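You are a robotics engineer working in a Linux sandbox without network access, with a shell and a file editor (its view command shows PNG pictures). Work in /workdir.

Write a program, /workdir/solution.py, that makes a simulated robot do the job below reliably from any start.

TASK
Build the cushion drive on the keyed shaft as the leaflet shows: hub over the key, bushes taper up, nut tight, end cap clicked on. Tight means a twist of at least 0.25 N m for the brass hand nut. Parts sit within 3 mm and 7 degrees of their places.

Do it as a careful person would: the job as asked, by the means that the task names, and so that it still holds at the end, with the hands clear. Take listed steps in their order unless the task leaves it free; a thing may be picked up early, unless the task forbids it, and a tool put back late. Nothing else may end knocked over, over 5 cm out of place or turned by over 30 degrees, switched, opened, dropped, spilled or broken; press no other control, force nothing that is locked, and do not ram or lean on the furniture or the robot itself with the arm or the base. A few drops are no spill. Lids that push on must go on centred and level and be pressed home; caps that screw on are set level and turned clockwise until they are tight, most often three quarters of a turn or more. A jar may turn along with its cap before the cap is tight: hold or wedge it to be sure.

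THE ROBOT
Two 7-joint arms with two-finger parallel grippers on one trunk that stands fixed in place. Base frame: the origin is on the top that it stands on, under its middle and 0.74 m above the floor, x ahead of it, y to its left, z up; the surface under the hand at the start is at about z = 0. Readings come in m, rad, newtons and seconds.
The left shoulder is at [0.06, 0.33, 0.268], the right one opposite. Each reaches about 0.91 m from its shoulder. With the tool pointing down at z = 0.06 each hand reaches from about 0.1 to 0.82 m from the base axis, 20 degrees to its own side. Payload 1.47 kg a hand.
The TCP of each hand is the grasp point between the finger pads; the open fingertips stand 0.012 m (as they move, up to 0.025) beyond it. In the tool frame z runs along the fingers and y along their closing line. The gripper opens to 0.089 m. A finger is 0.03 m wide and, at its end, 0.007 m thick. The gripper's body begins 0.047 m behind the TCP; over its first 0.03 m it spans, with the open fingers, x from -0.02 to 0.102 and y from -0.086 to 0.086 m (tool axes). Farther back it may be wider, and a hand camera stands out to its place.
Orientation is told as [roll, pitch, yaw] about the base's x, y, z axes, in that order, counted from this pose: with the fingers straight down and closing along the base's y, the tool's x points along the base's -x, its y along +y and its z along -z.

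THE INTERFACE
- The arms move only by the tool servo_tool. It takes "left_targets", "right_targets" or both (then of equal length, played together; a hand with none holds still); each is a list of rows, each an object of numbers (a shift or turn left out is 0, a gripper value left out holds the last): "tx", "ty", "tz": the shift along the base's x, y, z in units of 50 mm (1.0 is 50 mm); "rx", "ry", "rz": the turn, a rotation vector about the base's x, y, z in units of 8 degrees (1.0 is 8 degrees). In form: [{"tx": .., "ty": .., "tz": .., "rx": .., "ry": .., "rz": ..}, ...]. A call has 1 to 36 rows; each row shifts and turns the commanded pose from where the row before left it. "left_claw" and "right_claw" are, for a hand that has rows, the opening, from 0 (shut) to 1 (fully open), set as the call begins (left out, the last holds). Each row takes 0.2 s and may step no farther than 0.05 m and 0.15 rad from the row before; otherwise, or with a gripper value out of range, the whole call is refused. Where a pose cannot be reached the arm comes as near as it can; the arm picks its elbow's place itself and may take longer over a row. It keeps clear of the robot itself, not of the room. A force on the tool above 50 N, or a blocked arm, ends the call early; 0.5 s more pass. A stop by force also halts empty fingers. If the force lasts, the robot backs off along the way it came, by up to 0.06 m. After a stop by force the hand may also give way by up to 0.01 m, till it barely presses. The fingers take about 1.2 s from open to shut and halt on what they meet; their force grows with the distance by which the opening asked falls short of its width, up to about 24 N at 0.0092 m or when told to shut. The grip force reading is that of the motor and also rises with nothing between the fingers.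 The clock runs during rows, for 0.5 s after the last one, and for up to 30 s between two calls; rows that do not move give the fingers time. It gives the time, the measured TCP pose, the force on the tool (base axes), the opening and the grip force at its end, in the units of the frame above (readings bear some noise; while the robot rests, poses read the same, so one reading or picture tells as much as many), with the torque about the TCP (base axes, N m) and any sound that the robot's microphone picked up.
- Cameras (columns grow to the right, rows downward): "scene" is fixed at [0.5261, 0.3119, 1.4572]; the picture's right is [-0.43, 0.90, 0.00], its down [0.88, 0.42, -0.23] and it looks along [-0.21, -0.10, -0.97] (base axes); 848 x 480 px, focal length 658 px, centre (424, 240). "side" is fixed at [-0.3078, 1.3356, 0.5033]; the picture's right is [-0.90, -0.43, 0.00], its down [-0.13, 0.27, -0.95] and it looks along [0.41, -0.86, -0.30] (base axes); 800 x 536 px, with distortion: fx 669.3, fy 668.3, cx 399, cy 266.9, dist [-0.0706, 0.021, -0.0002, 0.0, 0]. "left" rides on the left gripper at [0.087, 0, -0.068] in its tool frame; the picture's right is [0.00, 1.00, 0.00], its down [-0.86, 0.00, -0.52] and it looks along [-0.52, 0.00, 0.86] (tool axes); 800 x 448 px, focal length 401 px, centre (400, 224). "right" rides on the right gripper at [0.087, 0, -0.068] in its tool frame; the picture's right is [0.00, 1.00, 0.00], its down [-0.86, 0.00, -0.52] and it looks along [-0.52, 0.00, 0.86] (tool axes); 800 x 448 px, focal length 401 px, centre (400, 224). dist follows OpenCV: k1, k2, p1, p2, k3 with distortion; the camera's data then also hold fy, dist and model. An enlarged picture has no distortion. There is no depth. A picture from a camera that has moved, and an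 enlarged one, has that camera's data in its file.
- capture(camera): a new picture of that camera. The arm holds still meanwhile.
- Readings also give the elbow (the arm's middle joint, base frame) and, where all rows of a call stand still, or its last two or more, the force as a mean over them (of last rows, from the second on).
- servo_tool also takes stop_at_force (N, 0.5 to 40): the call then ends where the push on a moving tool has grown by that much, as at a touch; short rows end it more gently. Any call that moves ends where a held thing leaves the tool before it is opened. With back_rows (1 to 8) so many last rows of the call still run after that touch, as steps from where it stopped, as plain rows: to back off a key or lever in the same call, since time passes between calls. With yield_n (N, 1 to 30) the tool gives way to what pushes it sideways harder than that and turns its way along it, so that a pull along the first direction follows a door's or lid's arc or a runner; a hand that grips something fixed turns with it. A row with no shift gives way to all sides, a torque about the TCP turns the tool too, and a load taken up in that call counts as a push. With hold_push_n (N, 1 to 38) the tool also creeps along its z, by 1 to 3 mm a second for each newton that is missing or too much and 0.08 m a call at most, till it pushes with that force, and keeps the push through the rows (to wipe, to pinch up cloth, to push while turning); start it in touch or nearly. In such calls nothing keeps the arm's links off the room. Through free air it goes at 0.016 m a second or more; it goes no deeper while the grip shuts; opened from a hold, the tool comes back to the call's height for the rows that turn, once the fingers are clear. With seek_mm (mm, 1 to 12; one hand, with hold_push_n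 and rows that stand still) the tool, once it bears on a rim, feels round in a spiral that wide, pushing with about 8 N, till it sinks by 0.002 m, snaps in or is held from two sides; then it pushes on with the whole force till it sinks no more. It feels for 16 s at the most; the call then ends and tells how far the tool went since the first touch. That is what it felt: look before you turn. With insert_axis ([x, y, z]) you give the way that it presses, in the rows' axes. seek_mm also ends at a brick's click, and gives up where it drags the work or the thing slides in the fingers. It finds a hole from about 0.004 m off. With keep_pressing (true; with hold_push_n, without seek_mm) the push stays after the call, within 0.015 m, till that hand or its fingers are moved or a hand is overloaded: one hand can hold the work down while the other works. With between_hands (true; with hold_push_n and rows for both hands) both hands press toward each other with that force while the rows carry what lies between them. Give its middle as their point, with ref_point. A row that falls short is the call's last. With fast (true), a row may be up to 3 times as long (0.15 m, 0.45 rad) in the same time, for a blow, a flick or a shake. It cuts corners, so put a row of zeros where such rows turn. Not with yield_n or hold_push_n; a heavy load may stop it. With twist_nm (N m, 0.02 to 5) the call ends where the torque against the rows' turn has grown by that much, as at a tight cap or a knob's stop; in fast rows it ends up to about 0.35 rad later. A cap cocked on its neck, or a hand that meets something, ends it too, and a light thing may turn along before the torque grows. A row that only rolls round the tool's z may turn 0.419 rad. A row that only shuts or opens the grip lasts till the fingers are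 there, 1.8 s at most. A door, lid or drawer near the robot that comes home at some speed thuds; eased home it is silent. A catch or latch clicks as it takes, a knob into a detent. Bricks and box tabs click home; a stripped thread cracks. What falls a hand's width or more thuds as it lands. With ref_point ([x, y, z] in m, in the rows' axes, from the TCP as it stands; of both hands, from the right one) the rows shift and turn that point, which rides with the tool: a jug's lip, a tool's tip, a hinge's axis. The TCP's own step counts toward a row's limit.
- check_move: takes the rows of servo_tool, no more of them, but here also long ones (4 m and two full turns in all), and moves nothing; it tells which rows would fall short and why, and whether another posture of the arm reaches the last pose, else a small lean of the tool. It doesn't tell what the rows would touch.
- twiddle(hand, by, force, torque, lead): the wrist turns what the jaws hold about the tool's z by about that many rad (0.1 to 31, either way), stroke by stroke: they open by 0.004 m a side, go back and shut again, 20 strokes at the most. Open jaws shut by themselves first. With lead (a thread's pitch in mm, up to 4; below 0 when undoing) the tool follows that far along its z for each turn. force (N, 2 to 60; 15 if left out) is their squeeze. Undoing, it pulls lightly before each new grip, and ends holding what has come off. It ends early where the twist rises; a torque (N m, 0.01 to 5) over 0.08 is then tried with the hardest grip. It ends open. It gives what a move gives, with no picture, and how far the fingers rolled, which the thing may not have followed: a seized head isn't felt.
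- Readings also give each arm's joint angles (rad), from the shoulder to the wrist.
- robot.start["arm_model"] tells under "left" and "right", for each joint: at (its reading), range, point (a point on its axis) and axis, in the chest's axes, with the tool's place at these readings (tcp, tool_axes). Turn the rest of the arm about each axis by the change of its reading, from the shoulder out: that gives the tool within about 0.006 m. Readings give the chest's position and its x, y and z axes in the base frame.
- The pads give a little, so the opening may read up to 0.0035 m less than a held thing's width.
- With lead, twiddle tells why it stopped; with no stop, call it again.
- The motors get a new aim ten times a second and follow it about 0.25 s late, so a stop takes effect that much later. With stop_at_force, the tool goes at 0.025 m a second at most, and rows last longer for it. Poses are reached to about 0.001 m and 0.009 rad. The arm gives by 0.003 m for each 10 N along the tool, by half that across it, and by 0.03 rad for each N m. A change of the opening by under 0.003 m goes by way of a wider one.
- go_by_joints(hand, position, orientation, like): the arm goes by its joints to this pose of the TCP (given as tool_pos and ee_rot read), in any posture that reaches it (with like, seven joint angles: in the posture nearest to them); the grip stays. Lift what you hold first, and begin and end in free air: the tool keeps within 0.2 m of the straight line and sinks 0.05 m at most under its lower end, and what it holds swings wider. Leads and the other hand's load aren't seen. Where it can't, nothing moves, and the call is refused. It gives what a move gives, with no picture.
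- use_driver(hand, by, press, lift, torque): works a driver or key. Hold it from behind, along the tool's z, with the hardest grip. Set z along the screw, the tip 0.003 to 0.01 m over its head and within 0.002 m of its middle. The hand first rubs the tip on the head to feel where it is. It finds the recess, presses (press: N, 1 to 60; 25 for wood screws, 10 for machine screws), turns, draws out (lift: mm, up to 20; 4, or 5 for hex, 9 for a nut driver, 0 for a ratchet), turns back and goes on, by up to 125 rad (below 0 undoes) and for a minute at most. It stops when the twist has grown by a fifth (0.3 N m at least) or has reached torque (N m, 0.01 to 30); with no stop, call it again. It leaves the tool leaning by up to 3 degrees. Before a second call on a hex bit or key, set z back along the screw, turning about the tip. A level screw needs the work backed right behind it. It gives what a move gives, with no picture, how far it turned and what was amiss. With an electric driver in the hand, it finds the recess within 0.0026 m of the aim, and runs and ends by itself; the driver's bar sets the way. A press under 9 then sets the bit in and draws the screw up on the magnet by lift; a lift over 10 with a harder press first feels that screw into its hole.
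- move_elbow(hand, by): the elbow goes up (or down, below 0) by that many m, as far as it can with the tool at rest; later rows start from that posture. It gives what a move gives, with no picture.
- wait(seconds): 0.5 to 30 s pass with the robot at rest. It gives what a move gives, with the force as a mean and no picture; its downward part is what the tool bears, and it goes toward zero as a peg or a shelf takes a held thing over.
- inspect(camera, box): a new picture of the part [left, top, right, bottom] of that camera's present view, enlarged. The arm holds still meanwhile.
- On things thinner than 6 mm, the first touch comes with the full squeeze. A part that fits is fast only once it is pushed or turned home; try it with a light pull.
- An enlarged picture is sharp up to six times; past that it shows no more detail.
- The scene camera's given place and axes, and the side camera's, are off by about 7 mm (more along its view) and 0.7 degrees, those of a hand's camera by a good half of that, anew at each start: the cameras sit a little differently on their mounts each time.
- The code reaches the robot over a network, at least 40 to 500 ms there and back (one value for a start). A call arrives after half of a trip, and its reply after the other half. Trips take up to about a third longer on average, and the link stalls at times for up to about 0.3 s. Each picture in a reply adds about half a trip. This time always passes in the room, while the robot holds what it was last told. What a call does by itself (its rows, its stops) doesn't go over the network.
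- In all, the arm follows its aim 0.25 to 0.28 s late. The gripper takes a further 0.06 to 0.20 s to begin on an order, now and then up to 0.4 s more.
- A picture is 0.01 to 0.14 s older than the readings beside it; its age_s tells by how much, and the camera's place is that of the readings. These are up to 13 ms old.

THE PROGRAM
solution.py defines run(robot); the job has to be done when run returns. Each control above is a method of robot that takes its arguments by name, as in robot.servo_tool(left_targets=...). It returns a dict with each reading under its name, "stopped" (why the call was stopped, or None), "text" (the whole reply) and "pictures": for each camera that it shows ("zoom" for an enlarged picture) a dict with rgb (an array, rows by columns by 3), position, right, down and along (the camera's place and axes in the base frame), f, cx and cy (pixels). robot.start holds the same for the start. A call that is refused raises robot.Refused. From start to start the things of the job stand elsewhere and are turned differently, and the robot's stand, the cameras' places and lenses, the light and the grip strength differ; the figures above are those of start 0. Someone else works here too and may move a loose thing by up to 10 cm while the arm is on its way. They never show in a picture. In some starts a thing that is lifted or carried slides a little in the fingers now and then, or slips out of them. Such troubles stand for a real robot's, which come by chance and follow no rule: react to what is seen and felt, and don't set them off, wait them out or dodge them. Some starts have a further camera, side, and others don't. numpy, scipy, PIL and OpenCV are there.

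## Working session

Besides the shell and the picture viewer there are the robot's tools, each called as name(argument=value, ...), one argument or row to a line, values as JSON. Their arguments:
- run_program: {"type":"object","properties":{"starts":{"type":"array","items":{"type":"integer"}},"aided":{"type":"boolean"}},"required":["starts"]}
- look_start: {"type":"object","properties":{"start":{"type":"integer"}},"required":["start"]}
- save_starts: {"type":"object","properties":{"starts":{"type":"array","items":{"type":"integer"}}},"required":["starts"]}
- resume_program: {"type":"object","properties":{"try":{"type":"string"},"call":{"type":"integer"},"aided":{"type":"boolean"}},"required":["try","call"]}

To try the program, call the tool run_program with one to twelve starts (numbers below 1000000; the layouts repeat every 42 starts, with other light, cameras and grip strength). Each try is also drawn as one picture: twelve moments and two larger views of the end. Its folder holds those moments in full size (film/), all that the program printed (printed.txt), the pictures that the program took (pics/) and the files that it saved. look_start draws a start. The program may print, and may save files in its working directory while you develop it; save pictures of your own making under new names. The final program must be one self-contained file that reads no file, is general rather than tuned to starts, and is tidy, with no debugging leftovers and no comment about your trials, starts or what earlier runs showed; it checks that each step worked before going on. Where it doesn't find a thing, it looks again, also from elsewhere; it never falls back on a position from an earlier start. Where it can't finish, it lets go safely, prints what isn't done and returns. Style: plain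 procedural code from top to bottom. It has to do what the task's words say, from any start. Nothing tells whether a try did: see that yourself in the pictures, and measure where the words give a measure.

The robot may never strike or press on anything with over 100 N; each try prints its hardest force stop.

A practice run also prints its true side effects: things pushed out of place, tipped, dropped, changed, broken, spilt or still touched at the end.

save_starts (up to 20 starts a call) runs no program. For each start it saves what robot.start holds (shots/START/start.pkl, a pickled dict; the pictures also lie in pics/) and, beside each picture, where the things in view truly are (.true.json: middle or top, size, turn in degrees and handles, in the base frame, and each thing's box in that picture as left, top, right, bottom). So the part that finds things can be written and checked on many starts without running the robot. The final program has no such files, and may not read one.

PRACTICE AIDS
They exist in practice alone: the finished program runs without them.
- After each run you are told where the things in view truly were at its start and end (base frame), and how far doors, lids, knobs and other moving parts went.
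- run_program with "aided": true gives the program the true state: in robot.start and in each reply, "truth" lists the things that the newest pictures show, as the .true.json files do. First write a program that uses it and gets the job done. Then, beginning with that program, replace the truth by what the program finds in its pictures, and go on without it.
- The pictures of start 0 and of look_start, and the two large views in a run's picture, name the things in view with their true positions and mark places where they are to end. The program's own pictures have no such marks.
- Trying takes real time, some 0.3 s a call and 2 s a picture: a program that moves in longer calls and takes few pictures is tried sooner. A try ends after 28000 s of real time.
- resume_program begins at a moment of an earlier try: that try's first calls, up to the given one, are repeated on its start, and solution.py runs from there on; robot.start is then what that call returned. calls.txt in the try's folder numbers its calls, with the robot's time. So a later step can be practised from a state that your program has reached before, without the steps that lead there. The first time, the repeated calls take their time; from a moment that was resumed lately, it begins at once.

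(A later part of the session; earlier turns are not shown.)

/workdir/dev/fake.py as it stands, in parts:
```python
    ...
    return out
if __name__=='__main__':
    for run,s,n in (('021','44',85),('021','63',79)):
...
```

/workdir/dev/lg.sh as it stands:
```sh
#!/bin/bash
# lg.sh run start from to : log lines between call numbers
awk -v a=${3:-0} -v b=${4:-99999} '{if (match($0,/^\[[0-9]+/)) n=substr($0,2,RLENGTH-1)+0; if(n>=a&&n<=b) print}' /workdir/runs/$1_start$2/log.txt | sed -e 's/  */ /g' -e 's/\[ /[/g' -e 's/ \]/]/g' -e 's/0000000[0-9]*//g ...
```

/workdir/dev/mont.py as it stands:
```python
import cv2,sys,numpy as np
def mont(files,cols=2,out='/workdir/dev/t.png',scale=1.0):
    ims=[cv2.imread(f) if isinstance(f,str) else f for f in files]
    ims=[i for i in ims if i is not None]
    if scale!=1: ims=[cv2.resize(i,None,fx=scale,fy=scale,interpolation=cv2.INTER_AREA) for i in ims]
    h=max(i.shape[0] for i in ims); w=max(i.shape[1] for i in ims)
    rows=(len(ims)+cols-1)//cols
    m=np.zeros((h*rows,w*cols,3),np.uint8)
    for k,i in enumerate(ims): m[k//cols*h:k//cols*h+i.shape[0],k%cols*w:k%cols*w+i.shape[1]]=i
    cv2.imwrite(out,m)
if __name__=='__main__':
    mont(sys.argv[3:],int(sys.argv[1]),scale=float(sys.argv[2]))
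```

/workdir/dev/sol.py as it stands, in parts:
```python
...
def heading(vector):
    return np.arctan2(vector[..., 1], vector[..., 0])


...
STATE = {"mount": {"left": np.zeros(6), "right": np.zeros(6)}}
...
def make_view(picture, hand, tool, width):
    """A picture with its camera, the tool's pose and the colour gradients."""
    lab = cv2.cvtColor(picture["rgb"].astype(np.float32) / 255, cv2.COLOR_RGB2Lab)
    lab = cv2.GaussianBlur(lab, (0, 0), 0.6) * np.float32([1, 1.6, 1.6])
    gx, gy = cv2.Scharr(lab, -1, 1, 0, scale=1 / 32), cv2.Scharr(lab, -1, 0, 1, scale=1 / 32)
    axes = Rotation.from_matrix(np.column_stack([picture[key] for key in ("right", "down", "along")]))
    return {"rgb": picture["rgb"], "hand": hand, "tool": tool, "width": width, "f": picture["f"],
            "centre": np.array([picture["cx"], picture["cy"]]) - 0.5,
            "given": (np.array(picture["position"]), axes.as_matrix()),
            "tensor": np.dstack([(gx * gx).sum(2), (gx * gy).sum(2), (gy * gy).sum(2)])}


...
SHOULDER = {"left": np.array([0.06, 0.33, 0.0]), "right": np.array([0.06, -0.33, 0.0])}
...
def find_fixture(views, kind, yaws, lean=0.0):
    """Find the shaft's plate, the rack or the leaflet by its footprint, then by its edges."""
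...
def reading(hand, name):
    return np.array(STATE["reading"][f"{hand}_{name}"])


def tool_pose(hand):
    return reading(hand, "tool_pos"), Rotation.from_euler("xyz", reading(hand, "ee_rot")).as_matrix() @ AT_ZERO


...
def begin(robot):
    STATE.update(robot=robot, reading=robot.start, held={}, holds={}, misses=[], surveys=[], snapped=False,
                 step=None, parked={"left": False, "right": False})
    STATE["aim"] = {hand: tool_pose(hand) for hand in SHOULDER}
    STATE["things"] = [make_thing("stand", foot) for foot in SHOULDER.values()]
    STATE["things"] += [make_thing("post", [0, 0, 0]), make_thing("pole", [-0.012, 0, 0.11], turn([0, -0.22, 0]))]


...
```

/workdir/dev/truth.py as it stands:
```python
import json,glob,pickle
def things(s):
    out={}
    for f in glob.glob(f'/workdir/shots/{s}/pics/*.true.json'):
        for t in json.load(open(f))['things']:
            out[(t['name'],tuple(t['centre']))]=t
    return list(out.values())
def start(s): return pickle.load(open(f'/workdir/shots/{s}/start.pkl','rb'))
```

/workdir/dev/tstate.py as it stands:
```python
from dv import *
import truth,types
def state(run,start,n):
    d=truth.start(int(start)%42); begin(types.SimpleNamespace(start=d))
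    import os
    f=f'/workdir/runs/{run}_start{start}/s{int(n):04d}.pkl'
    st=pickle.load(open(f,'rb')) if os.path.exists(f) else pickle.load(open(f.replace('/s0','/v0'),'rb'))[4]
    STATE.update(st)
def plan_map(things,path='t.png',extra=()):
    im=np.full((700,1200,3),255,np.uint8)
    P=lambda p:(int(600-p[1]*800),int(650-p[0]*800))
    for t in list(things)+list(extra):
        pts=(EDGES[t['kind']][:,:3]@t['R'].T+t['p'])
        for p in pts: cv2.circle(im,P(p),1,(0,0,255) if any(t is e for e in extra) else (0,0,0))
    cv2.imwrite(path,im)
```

View /workdir/runs/027_start94/film.png

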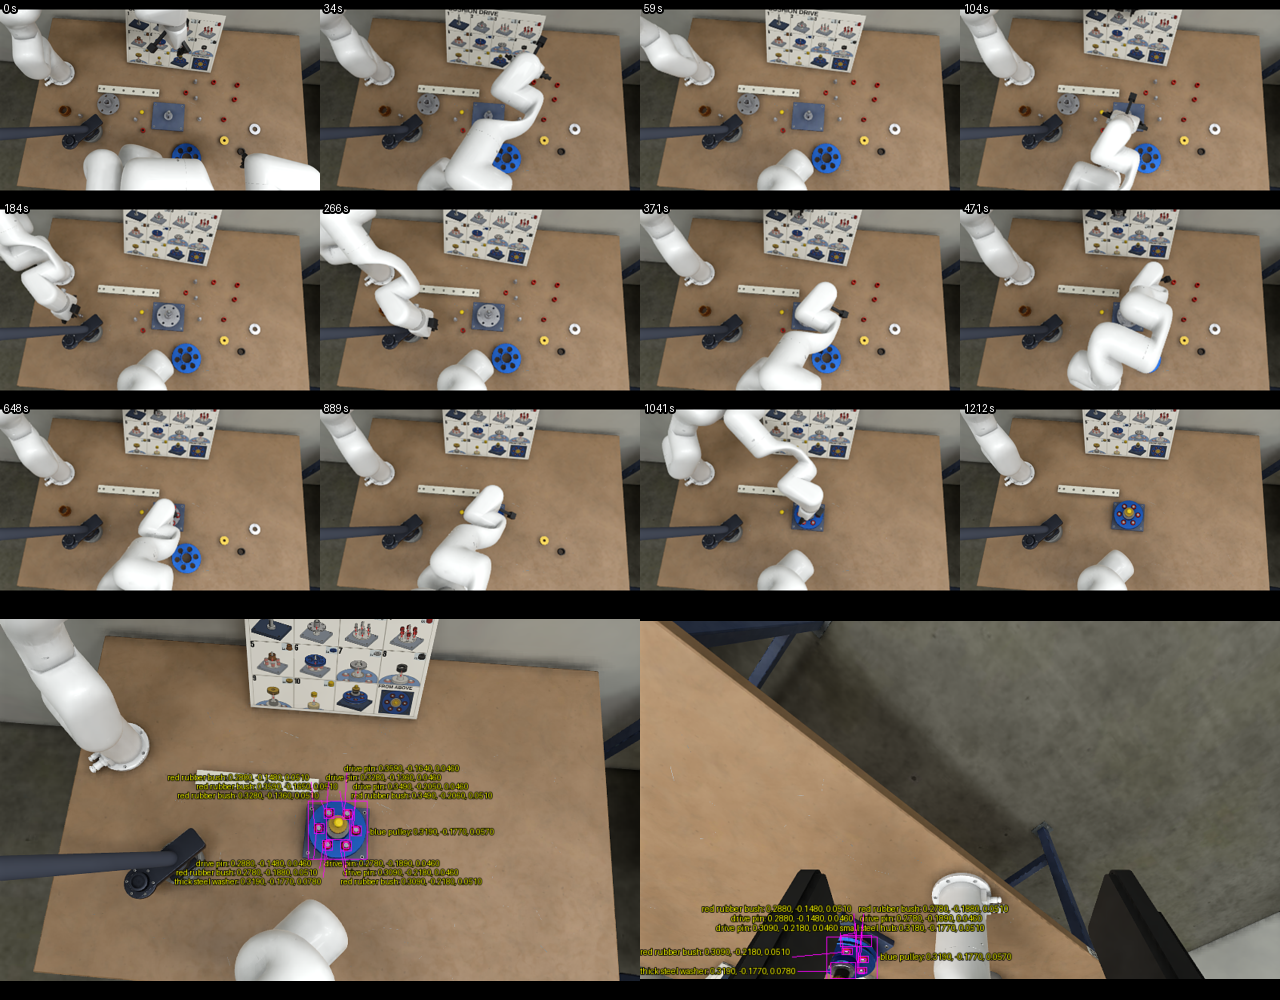

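View /workdir/dev/t.png

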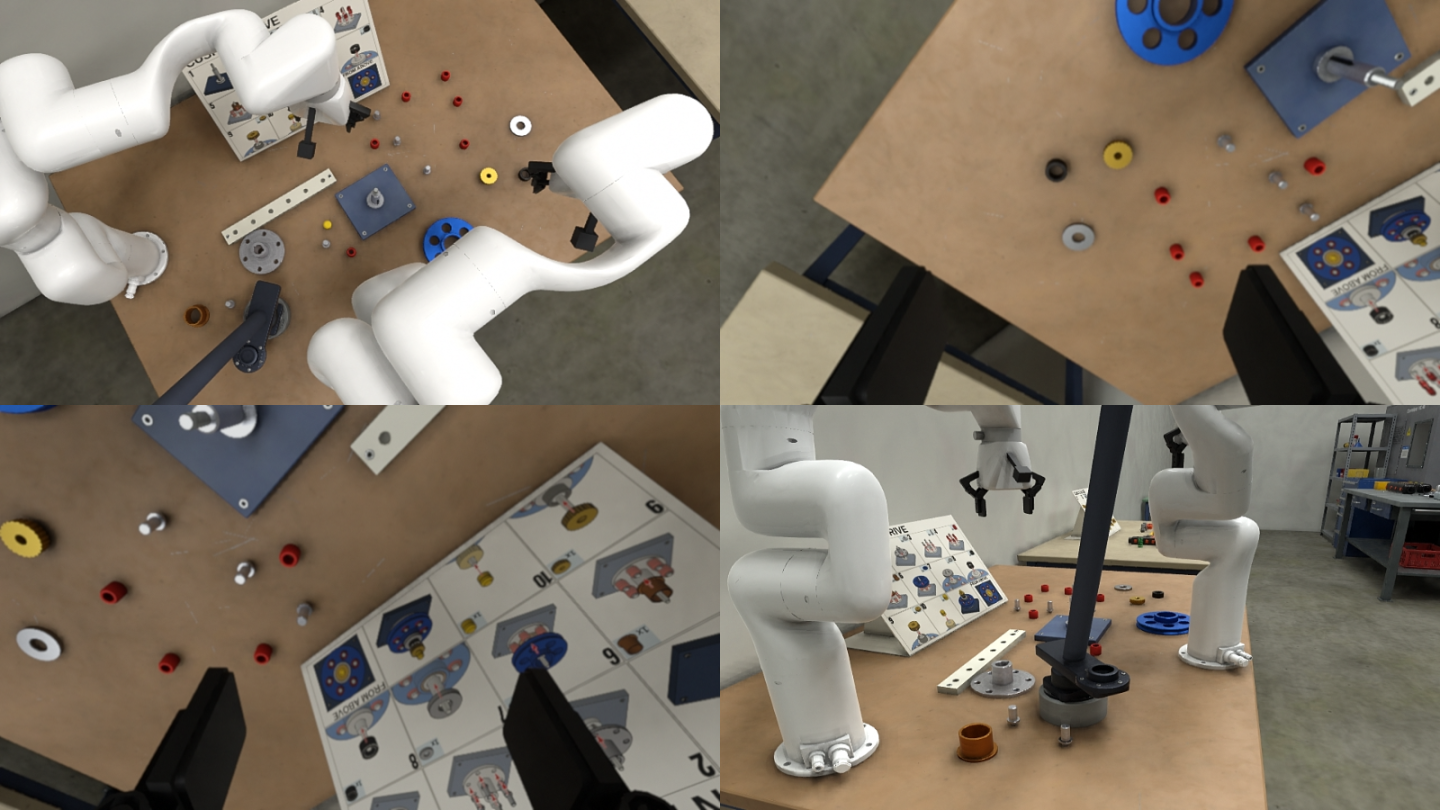

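```bash
cd /workdir/dev; W=330 ./lg.sh 027 94 1 2; W=150 ./lg.sh 027 94 30 130 | grep -E "gbj|move" | grep -v "SHORT.*0.06 0.77" | awk '{print $1,$2,$3,$4,$5,$6,$7,$8,$9,$10,$11,$12}' | head -50; grep -A8 "<study_bench" ../runs/027_start94/log.txt | cut -c1-150 | head -5
```

```text
[1 2] go_by_joints stopped: stopped (left hand): the arm was blocked [('the left wrist leant on something, up to 91 N', ''), ('stops so far', 1)]
[1 2] gbj left [0.06 0.77 0.42] SHORT err [422. -510.2 -10.1] [110. 160. 2336.] F [-0.1 0.6 0.1] w 0.0889 
[2 6] servo_tool stopped: stopped in row 20 (left hand): the force on the tool passed its limit at 61 N (the readings are from after the stop) [('the left wrist leant on something, up to 6 N', ''), ('stops so far', '2, the hardest at 61 N')]
[2 6] move left [0.06 0.77 0.42] SHORT err [498. -548.5 -73.9] [1. -159. 2646.] F [-2.3 0.5 1.4] w 0.0889 
[31 40] gbj left [0.06 0.77 0.42] SHORT err [478.1 -529.2 -76.9]
[32 42] move left [0.06 0.77 0.42] SHORT err [477.7 -531.3 -75.6]
[33 43] gbj right [0.082 -0.078 0.312] ok err [-0.2 -0.1 -0.2]
[36 48] gbj right [0.06 -0.77 0.42] ok err [0. -0.2 -0.1]
[37 49] gbj left [0.003 0.651 0.298] SHORT err [527.2 -406.9 45.6]
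[38 51] move left [0.003 0.651 0.298] SHORT err [527.2 -402.4 45.5]
[39 52] gbj left [0.313 0.692 0.306] SHORT err [214.6 -443.6 34.2]
[40 54] move left [0.313 0.692 0.306] SHORT err [214.4 -440.2 32.8]
[41 55] gbj left [0.314 0.476 0.302] SHORT err [196.3 -214.2 37.5]
[42 56] move left [0.314 0.476 0.302] SHORT err [189.5 -205.1 37.]
[43 57] gbj left [0.501 0.491 0.322] SHORT err [6.1 -227.9 12.1]
[44 59] move left [0.501 0.491 0.322] SHORT err [4.1 -221. 11.4]
[45 61] gbj left [0.501 0.169 0.322] ok err [-0.7 0.4 0.1]
[48 64] gbj left [0.27 0.08 0.298] ok err [-0.9 -0.1 -0.]
[51 66] gbj left [0.082 0.078 0.312] ok err [-0.6 0.6 0.1]
[54 74] gbj left [0.305 -0.183 0.21] ok err [0.4 -0.4 -0.8]
[57 78] gbj left [0.298 -0.134 0.213] ok err [0.6 0.1 0.5]
[60 82] gbj left [0.334 -0.168 0.21] ok err [-0.1 0.5 -0.6]
[63 86] gbj left [0.06 0.77 0.42] SHORT err [342.5 -610.9 -210.4]
[64 92] move left [0.06 0.77 0.42] SHORT err [499.7 -631. -152.7]
[65 95] gbj right [0.326 -0.194 0.21] ok err [-0.1 0.6 0.2]
[68 97] gbj left [0.06 0.77 0.42] SHORT err [492.1 -616.3 -155.5]
[69 98] move left [0.06 0.77 0.42] SHORT err [495. -628.3 -152.3]
[70 101] gbj right [0.277 -0.203 0.213] ok err [-0.4 -0. -0.3]
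[73 104] gbj left [0.06 0.77 0.42] SHORT err [488. -617.8 -154.4]
[74 105] move left [0.06 0.77 0.42] SHORT err [490.2 -620.5 -151.5]
[75 108] gbj right [0.31 -0.165 0.21] ok err [-0.6 0.1 -0.2]
[77 108] REFUSED go_by_joints it found no way there; nothing moved 
[77 108] gbj left [0.06 0.77 0.42] SHORT err [489.7 -621.7 -153.4]
[78 135] move left [0.06 0.77 0.42] SHORT err [484.3 -615.6 -154.8]
[79 140] gbj right [0.141 0.057 0.21] ok err [-0.3 0.1 -0.3]
[80 141] move right [0.141 0.057 0.126] ok err [-1.1 -1.1 1.1]
[82 142] <inspect_part 0.6s> True hub [140.7 56.5 -0.] tilt 0.0 hd
[84 144] move right [0.141 0.056 0.076] ok err [-1.2 -1.9 -0.5]
[85 145] move right [0.141 0.056 0.056] ok err [-1.4 -1. 0.7]
[86 146] move right [0.142 0.057 0.056] ok err [-0.9 -0.2 0.8]
[87 147] move right [0.142 0.057 0.056] ok err [-1.3 -0.9 0.6]
[88 148] move right [0.141 0.056 0.108] ok err [-1.1 0.3 0.1]
[89 154] move right [0.319 -0.176 0.199] ok err [0. 0.9 0.4]
[91 156] <measure_seat 0.0s> moved [0. 0. 0.]    
[92 157] move right [0.319 -0.177 0.19] ok err [-0.7 0.4 0.4]
[93 159] move right [0.319 -0.177 0.156] ok err [-0.9 -1.6 -1.1]
[94 160] move right [0.32 -0.175 0.157] ok err [-0.4 -0.1 -0.6]
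[95 160] move right [0.319 -0.177 0.157] ok err [0.2 -0.4 -0.6]
[96 161] move right [0.319 -0.176 0.157] ok err [-0. 0.1 0.6]
[97 165] move right [0.319 -0.176 0.08] SHORT err [-0.3 -1. 3.6]
[98 166] move right [0.318 -0.177 0.084] ok err [0.7 0.7 -1.8]
[99 168] move right [0.318 -0.177 0.159] ok err [-0.3 0.4 -2.3]
[102 171] move right [0.318 -0.177 0.21] ok err [0.7 0.2 -4.]
[103 174] gbj right [0.06 -0.77 0.42] ok err [-0.4 -0.3 -0.4]
[77 108] <study_bench 30.7s> {'left': array([-0.0016,  0.0026, -0.0029, -0.0004,  0.007 ,  0.0056]), 'right': array([-0.0015, -0.0022,  0.0042, -0.003
   shaft [ 318.8 -176.2    0. ] tilt 0.0 hd 141 yaw -135.0 m 0.99
   rack [255.   43.3   0. ] tilt 0.0 hd 138 yaw 45.0 m 3.01
   leaflet [355.5 500.5  -0. ] tilt 30.0 hd -9 yaw -9.2 m 0.19
   pulley [ 255.7 -373.7   -0. ] tilt 0.0 hd -158 yaw -1.5 m 0.77
```

```bash
cd /workdir/dev
cat > tmaps.py <<'E'
from dv import *
import truth
def top(p,cell=.008,x0=1.1,y0=1.0,n=(190,250)):
    A=np.column_stack([p[k] for k in ('right','down','along')]); K=np.array([[p['f'],0,p['cx']],[0,p['f'],p['cy']],[0,0,1]])
    H=K@A.T@np.column_stack([[0,-cell,0],[-cell,0,0],np.array([x0,y0,0])-p['position']])
    return cv2.warpPerspective(p['rgb'][:,:,::-1],H,n[::-1],flags=cv2.INTER_AREA|cv2.WARP_INVERSE_MAP)
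if __name__=='__main__':
    ims=[]
    for s in range(42):
        d=truth.start(s); im=top(d['pictures']['scene']).copy()
        for f in SHOULDER.values(): cv2.circle(im,(int((1-f[1])/.008),int((1.1-f[0])/.008)),62,(0,255,0),1)
        cv2.putText(im,str(s)+('s' if 'side' in d['pictures'] else ''),(3,18),0,.6,(0,255,255),2); ims.append(im)
    mont(ims,7,scale=1)
E
python3 tmaps.py
```

```text
(no output)
```

View /workdir/dev/t.png

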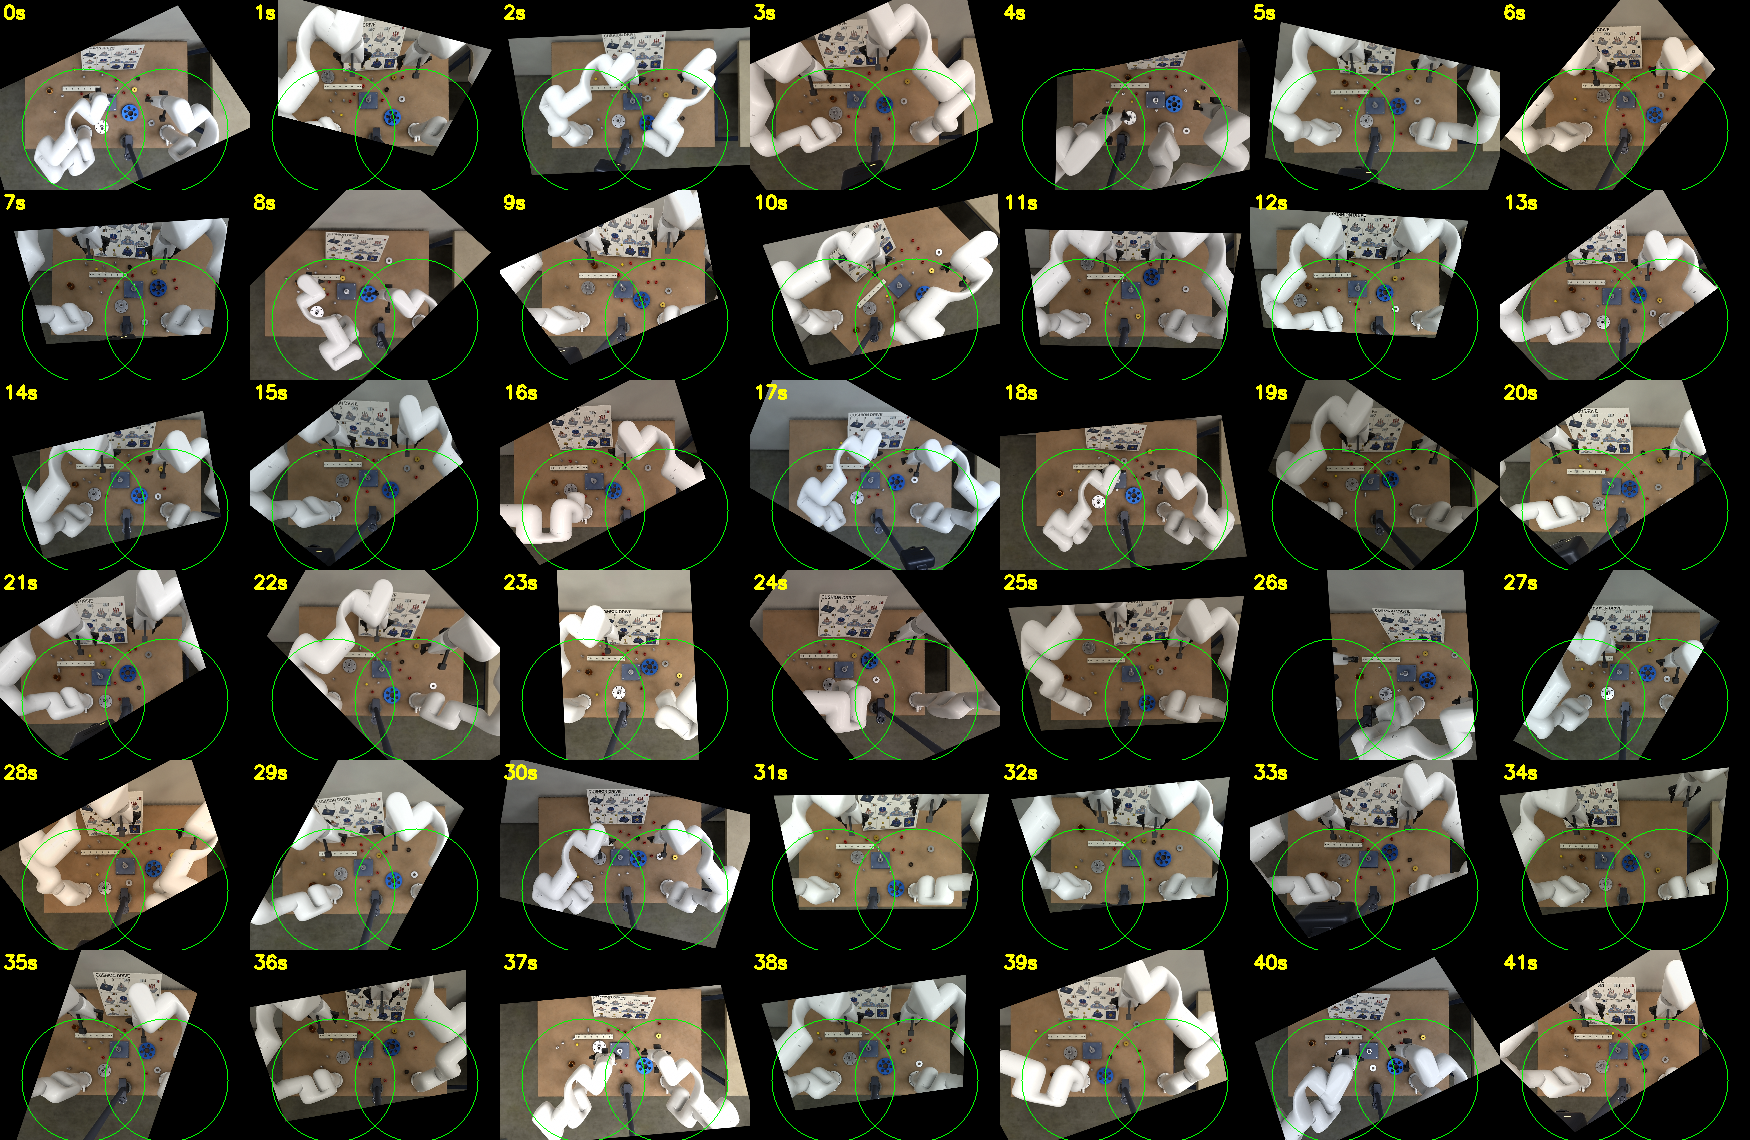

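```bash
cd /workdir/dev; cat > tstart.py <<'E'
from tstate import *
import sol
for s in map(int,sys.argv[1:]) if len(sys.argv)>1 else range(42):
    d=truth.start(s); begin(types.SimpleNamespace(start=d)); STATE['mount']['scene']=np.zeros(6); out=[]
    t0=time.process_time()
    for cam in ('left','right','scene'):
        hand=cam if cam!='scene' else 'left'
        v=make_view(d['pictures'][cam],cam,tool_pose(hand),reading(hand,'width'))
        f=find_fixture([v]*(1 if cam!='scene' else 4),'shaft',np.radians(np.arange(-90,90,6)))
        out.append(f"{(f['p'][:2]*1000).round()} {np.degrees(heading(f['R'][:,0])):.0f} m {f['merit']/(1 if cam!='scene' else 4):.2f}" if f else '-')
    print(s,*[o.ljust(28) for o in out],round(time.process_time()-t0),flush=True)
E
python3 tstart.py
```

```text
0 [301. 150.] 0 m 0.27         [299. 148.] 0 m 0.26         -                            3
1 [299.  53.] -0 m 0.30        [306.  47.] -0 m 0.23        [294.  60.] 0 m 0.42         3
2 [296. -46.] -0 m 0.41        [302. -59.] 0 m 0.29         [288. -59.] 1 m 0.32         3
3 [298. 153.] 0 m 0.48         -                            [303. 148.] 0 m 0.37         3
4 [ 297. -255.] -0 m 0.36      [ 301. -248.] -0 m 0.26      [ 308. -240.] 0 m 0.31       3
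5 -                            -                            [253.   1.] 0 m 0.36         3
6 [294.   5.] -0 m 0.17        [299.   2.] 0 m 0.24         [302.  -8.] -0 m 0.41        3
7 [296. -47.] 0 m 0.27         [298. -47.] 0 m 0.28         [303. -66.] -1 m 0.45        3
8 [302. 248.] 0 m 0.25         [306. 246.] 0 m 0.36         [293. 234.] -0 m 0.28        3
9 [301.   6.] 0 m 0.24         -                            [303.  13.] -0 m 0.45        3
10 -                            [ 314. -177.] 45 m 0.35      [ 332. -192.] 44 m 0.39      3
11 [301. -51.] -0 m 0.28        [300. -58.] -0 m 0.31        [296. -45.] 0 m 0.41         3
12 [297. 146.] -0 m 0.22        [301. 144.] -0 m 0.20        [308. 143.] 0 m 0.43         3
13 -                            -                            [250. 106.] -0 m 0.43        3
14 [295.  41.] 0 m 0.28         [297.  53.] -0 m 0.25        [301.  41.] 0 m 0.40         3
15 [301.  46.] 0 m 0.23         -                            [312.  53.] 0 m 0.41         3
16 [289. 264.] -0 m 0.26        [300. 257.] -0 m 0.19        [290. 247.] 1 m 0.42         3
17 [301.  54.] 0 m 0.28         [299.  46.] -0 m 0.25        [296.  42.] -0 m 0.35        3
18 [297.  55.] 0 m 0.26         [298.  50.] -0 m 0.25        -                            3
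19 -                            [302.  55.] -0 m 0.23        [282.  45.] 0 m 0.34         3
20 [249. 100.] 0 m 0.29         -                            [249. 106.] -1 m 0.44        3
21 [250. 199.] 0 m 0.21         -                            [242. 190.] 1 m 0.39         3
22 -                            [301. -44.] -0 m 0.45        [305. -47.] -1 m 0.36        3
23 -                            -                            [287. -47.] -0 m 0.40        2
24 [303. 250.] 0 m 0.39         [300. 251.] 0 m 0.23         [301. 254.] 0 m 0.40         3
25 -                            [302. -55.] 1 m 0.21         [268. -47.] 1 m 0.36         3
26 [ 302. -245.] -0 m 0.20      [ 303. -243.] -1 m 0.31      [ 280. -254.] 0 m 0.42       3
27 [300.  45.] 0 m 0.28         [300.  57.] -0 m 0.42        [286.  46.] 0 m 0.43         3
28 [789. 374.] -93 m 0.11       -                            -                            2
29 -                            -                            [242.  92.] 0 m 0.38         3
30 [300.  50.] 0 m 0.31         [303.  52.] -0 m 0.25        [321.  43.] 0 m 0.35         3
31 [298. -43.] 0 m 0.28         -                            [296. -40.] -0 m 0.43        3
32 [295. -47.] -0 m 0.24        [304. -48.] -0 m 0.30        [314. -51.] -1 m 0.41        3
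33 [299.  51.] -0 m 0.27        -                            [305.  51.] -1 m 0.43        4
34 -                            -                            [296. 163.] -0 m 0.41        4
35 [299.  48.] 0 m 0.26         [299.  54.] -0 m 0.24        [306.  46.] -0 m 0.41        3
36 [301. 105.] -0 m 0.23        -                            [303.  92.] 0 m 0.42         3
37 [305.  53.] 0 m 0.30         [306.  45.] -0 m 0.24        -                            3
38 [296.  48.] 0 m 0.27         [301.  52.] -0 m 0.29        [309.  51.] -0 m 0.41        3
39 [300. 259.] -0 m 0.25        -                            [295. 262.] 0 m 0.37         3
40 [299.  49.] 0 m 0.38         [300.  52.] 0 m 0.22         [299.  55.] 1 m 0.33         3
41 [303.  45.] 0 m 0.27         [300.  51.] 0 m 0.20         [292.  53.] -1 m 0.44        3
```

```bash
cd /workdir/dev; python3 odd.py 027 97 | grep -v "stops so far', '[0-9]*, the hardest at [0-9]* N')\]$" | cut -c1-230 | head -24; grep -n "passed its limit\|blocked" ../runs/027_start97/log.txt | cut -c1-140 | head -14
```

```text
== 97 seeks {}
   pin [177 300] <sightings_on_things> ['pin [288.4 155.4 48.7] t 105.6 hd -172 yaw 13.2 m 0.26None']
   pin [177 300] <find_again> ['pin [370.4 101.1 -0.] t 0.0 hd -159 yaw 0.0 m 0.57', 'pin [437.1 -125.2 0.] t 0.0 hd 126 yaw -0.0 m 0.53', 'pin [399.6 316.6 10.3] t 97.0 hd 76 y
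   pin [177 300] <choose_plan> pin left cost 5.17 open 0.026 lean 57 pick [0.4096 0.3571 0.028] to drive
   pin [212 364] servo_tool stopped: stopped in row 9 (left hand): the held thing left the tool []
   pin [212 364] move left [0.25 0.142 0.1] SHORT err [73.6 18.9 -14.8] [3. -4. 98.] F [0.1 -0.6 -0.8] w 0.0 {'speed': 0.15}
   pin [225 381] <sightings_on_things> ['pin [335.7 135.2 18.9] t 82.3 hd -157 yaw -155.5 m 0.34None', 'pin [366.8 451.3 26.3] t 106.4 hd -100 yaw 77.2 m 0.28None', 'pin [326.6 
   pin [225 381] <find_again> ['pin [437.1 -125.2 0.] t 0.0 hd 126 yaw -0.0 m 0.53', 'pin [339.2 116.5 10.3] t 97.0 hd 117 yaw -62.5 m 0.39']
   pin [225 381] <choose_plan> pin left cost 5.43 open 0.050 lean 45 pick [0.3439 0.1385 0.0355] to pin [342.4 -20. 10.3] t 97.0 hd 0 yaw 180.0 m 0.00
   pin [247 439] <sightings_on_things> ['pin [333.4 145.7 19.8] t 84.2 hd -161 yaw -159.4 m 0.31None', 'pin [324.8 145.6 25.7] t 96.7 hd 17 yaw -165.0 m 0.26None']
   pin [256 471] <sightings_on_things> []
   pin [299 547] <find_again> ['pin [437.1 -125.2 0.] t 0.0 hd 126 yaw -0.0 m 0.53', 'pin [333.4 145.7 19.8] t 84.2 hd -161 yaw -159.4 m 0.31']
   pin [299 547] <choose_plan> pin left cost 5.16 open 0.026 lean 46 pick [0.322 0.1418 0.046] to pin [360. -37.6 10.3] t 97.0 hd 90 yaw -90.0 m 0.00
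   pin [304 587] <inspect_part> False pin [333.4 145.7 19.8] t 84.2 hd -161 yaw -159.4 m 0.31 moved [0. 0. 0.] | tr [9.2 -1.9 -13.6] t 97 yaw -150.0
   pin [315 603] <sightings_on_things> ['pin [333.5 147. 21.1] t 82.7 hd -162 yaw -164.0 m 0.31None']
   pin [324 633] <sightings_on_things> []
   pin [367 711] <find_again> ['pin [437.1 -125.2 0.] t 0.0 hd 126 yaw -0.0 m 0.53', 'pin [333.5 147. 21.1] t 82.7 hd -162 yaw -164.0 m 0.31']
   pin [367 711] <choose_plan> pin left cost 4.57 open 0.026 lean 47 pick [0.3227 0.1435 0.0476] to pin [360. -37.6 10.3] t 97.0 hd 90 yaw -90.0 m 0.00
   pin [372 752] <inspect_part> False pin [333.5 147. 21.1] t 82.7 hd -162 yaw -164.0 m 0.31 moved [0. 0. 0.] | tr [9.2 -3.6 -15.3] t 97 yaw -150.0
   pin [389 775] <sightings_on_things> ['pin [333.6 146.9 21.6] t 83.3 hd -161 yaw -159.5 m 0.31None']
   pin [398 805] <sightings_on_things> []
   pin [441 885] <find_again> ['pin [437.1 -125.2 0.] t 0.0 hd 126 yaw -0.0 m 0.53', 'pin [726.9 -554.2 10.3] t 97.0 hd -180 yaw 0.3 m 0.22']
   pin [441 885] <choose_plan> pin right cost 5.85 open 0.026 lean 57 pick [0.6852 -0.5544 0.028] to drive
   pin [445 900] <inspect_part> False pin [726.9 -554.2 10.3] t 97.0 hd -180 yaw 0.3 m 0.22 moved [0. 0. 0.] | tr [-273.2 428.3 9.9] t 0 yaw 130.0
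429:[447 904]     go_by_joints stopped: stopped (right hand): the force on the tool passed its limit at 50 N (the readings are from after th
431:[448 910]     servo_tool stopped: stopped in row 27 (right hand): the force on the tool passed its limit at 62 N (the readings are from 
433:[449 911]     go_by_joints stopped: stopped (right hand): the force on the tool passed its limit at 50 N (the readings are from after th
435:[450 913]     servo_tool stopped: stopped in row 5 (right hand): the force on the tool passed its limit at 50 N (the readings are from a
801:[677 1467]     go_by_joints stopped: stopped (right hand): the force on the tool passed its limit at 50 N (the readings are from after t
804:[679 1476]     servo_tool stopped: stopped in row 5 (right hand): the force on the tool passed its limit at 50 N (the readings are from 
807:[680 1479]     go_by_joints stopped: stopped (right hand): the force on the tool passed its limit at 50 N (the readings are from after t
809:[681 1480]     servo_tool stopped: stopped in row 4 (right hand): the force on the tool passed its limit at 50 N (the readings are from 
812:[682 1483]     go_by_joints stopped: stopped (right hand): the force on the tool passed its limit at 50 N (the readings are from after t
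814:[683 1484]     servo_tool stopped: stopped in row 5 (right hand): the force on the tool passed its limit at 50 N (the readings are from 
817:[684 1487]     go_by_joints stopped: stopped (right hand): the force on the tool passed its limit at 58 N (the readings are from after t
819:[685 1488]     servo_tool stopped: stopped in row 4 (right hand): the force on the tool passed its limit at 61 N (the readings are from 
```

```bash
cd /workdir; ls dev; wc -l dev/src/*
```

```text
base.py
build.sh
cal0.py
col.py
dims.py
dv.py
e1.py
e2.py
e3.py
ed.py
fake.py
fixd.py
hooks.py
kin.py
lay.png
lg.sh
lint.py
m0.png
m1.png
m1.txt
m2.png
m2.txt
m_left0.npy
mkres.py
mont.py
odd.py
p_cap1.py
p_first.py
p_inject.py
p_none.py
p_nut1.py
p_nut2.py
p_park.py
p_probe.py
p_res.py
p_survey.py
p_wob.py
slips.py
sol.py
src
src_013
src_017
src_021
src_026
t.png
t1.png
t63.py
t70.py
tcal.py
tchain.py
tcham.py
tcover.py
tdbg.py
tfind.py
tfix.py
tgrip.py
theld.py
theld2.py
theld3.py
theld4.py
tins.py
tmaps.py
tmass.py
tmem.py
tnut0.py
tnut1.py
tparts.py
tplan.py
tplan2.py
tpost.py
tprobe.py
tprobe2.py
tprobe3.py
truth.py
tseat.py
tseat2.py
tshow.py
tsp.py
tstart.py
tstate.py
unw2.py
unwrap.py
vm.py
  208 dev/src/10_shapes.py
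  141 dev/src/20_vision.py
  342 dev/src/30_find.py
  306 dev/src/40_arm.py
  225 dev/src/50_plan.py
  147 dev/src/60_job.py
  376 dev/src/70_handle.py
 1745 total
```

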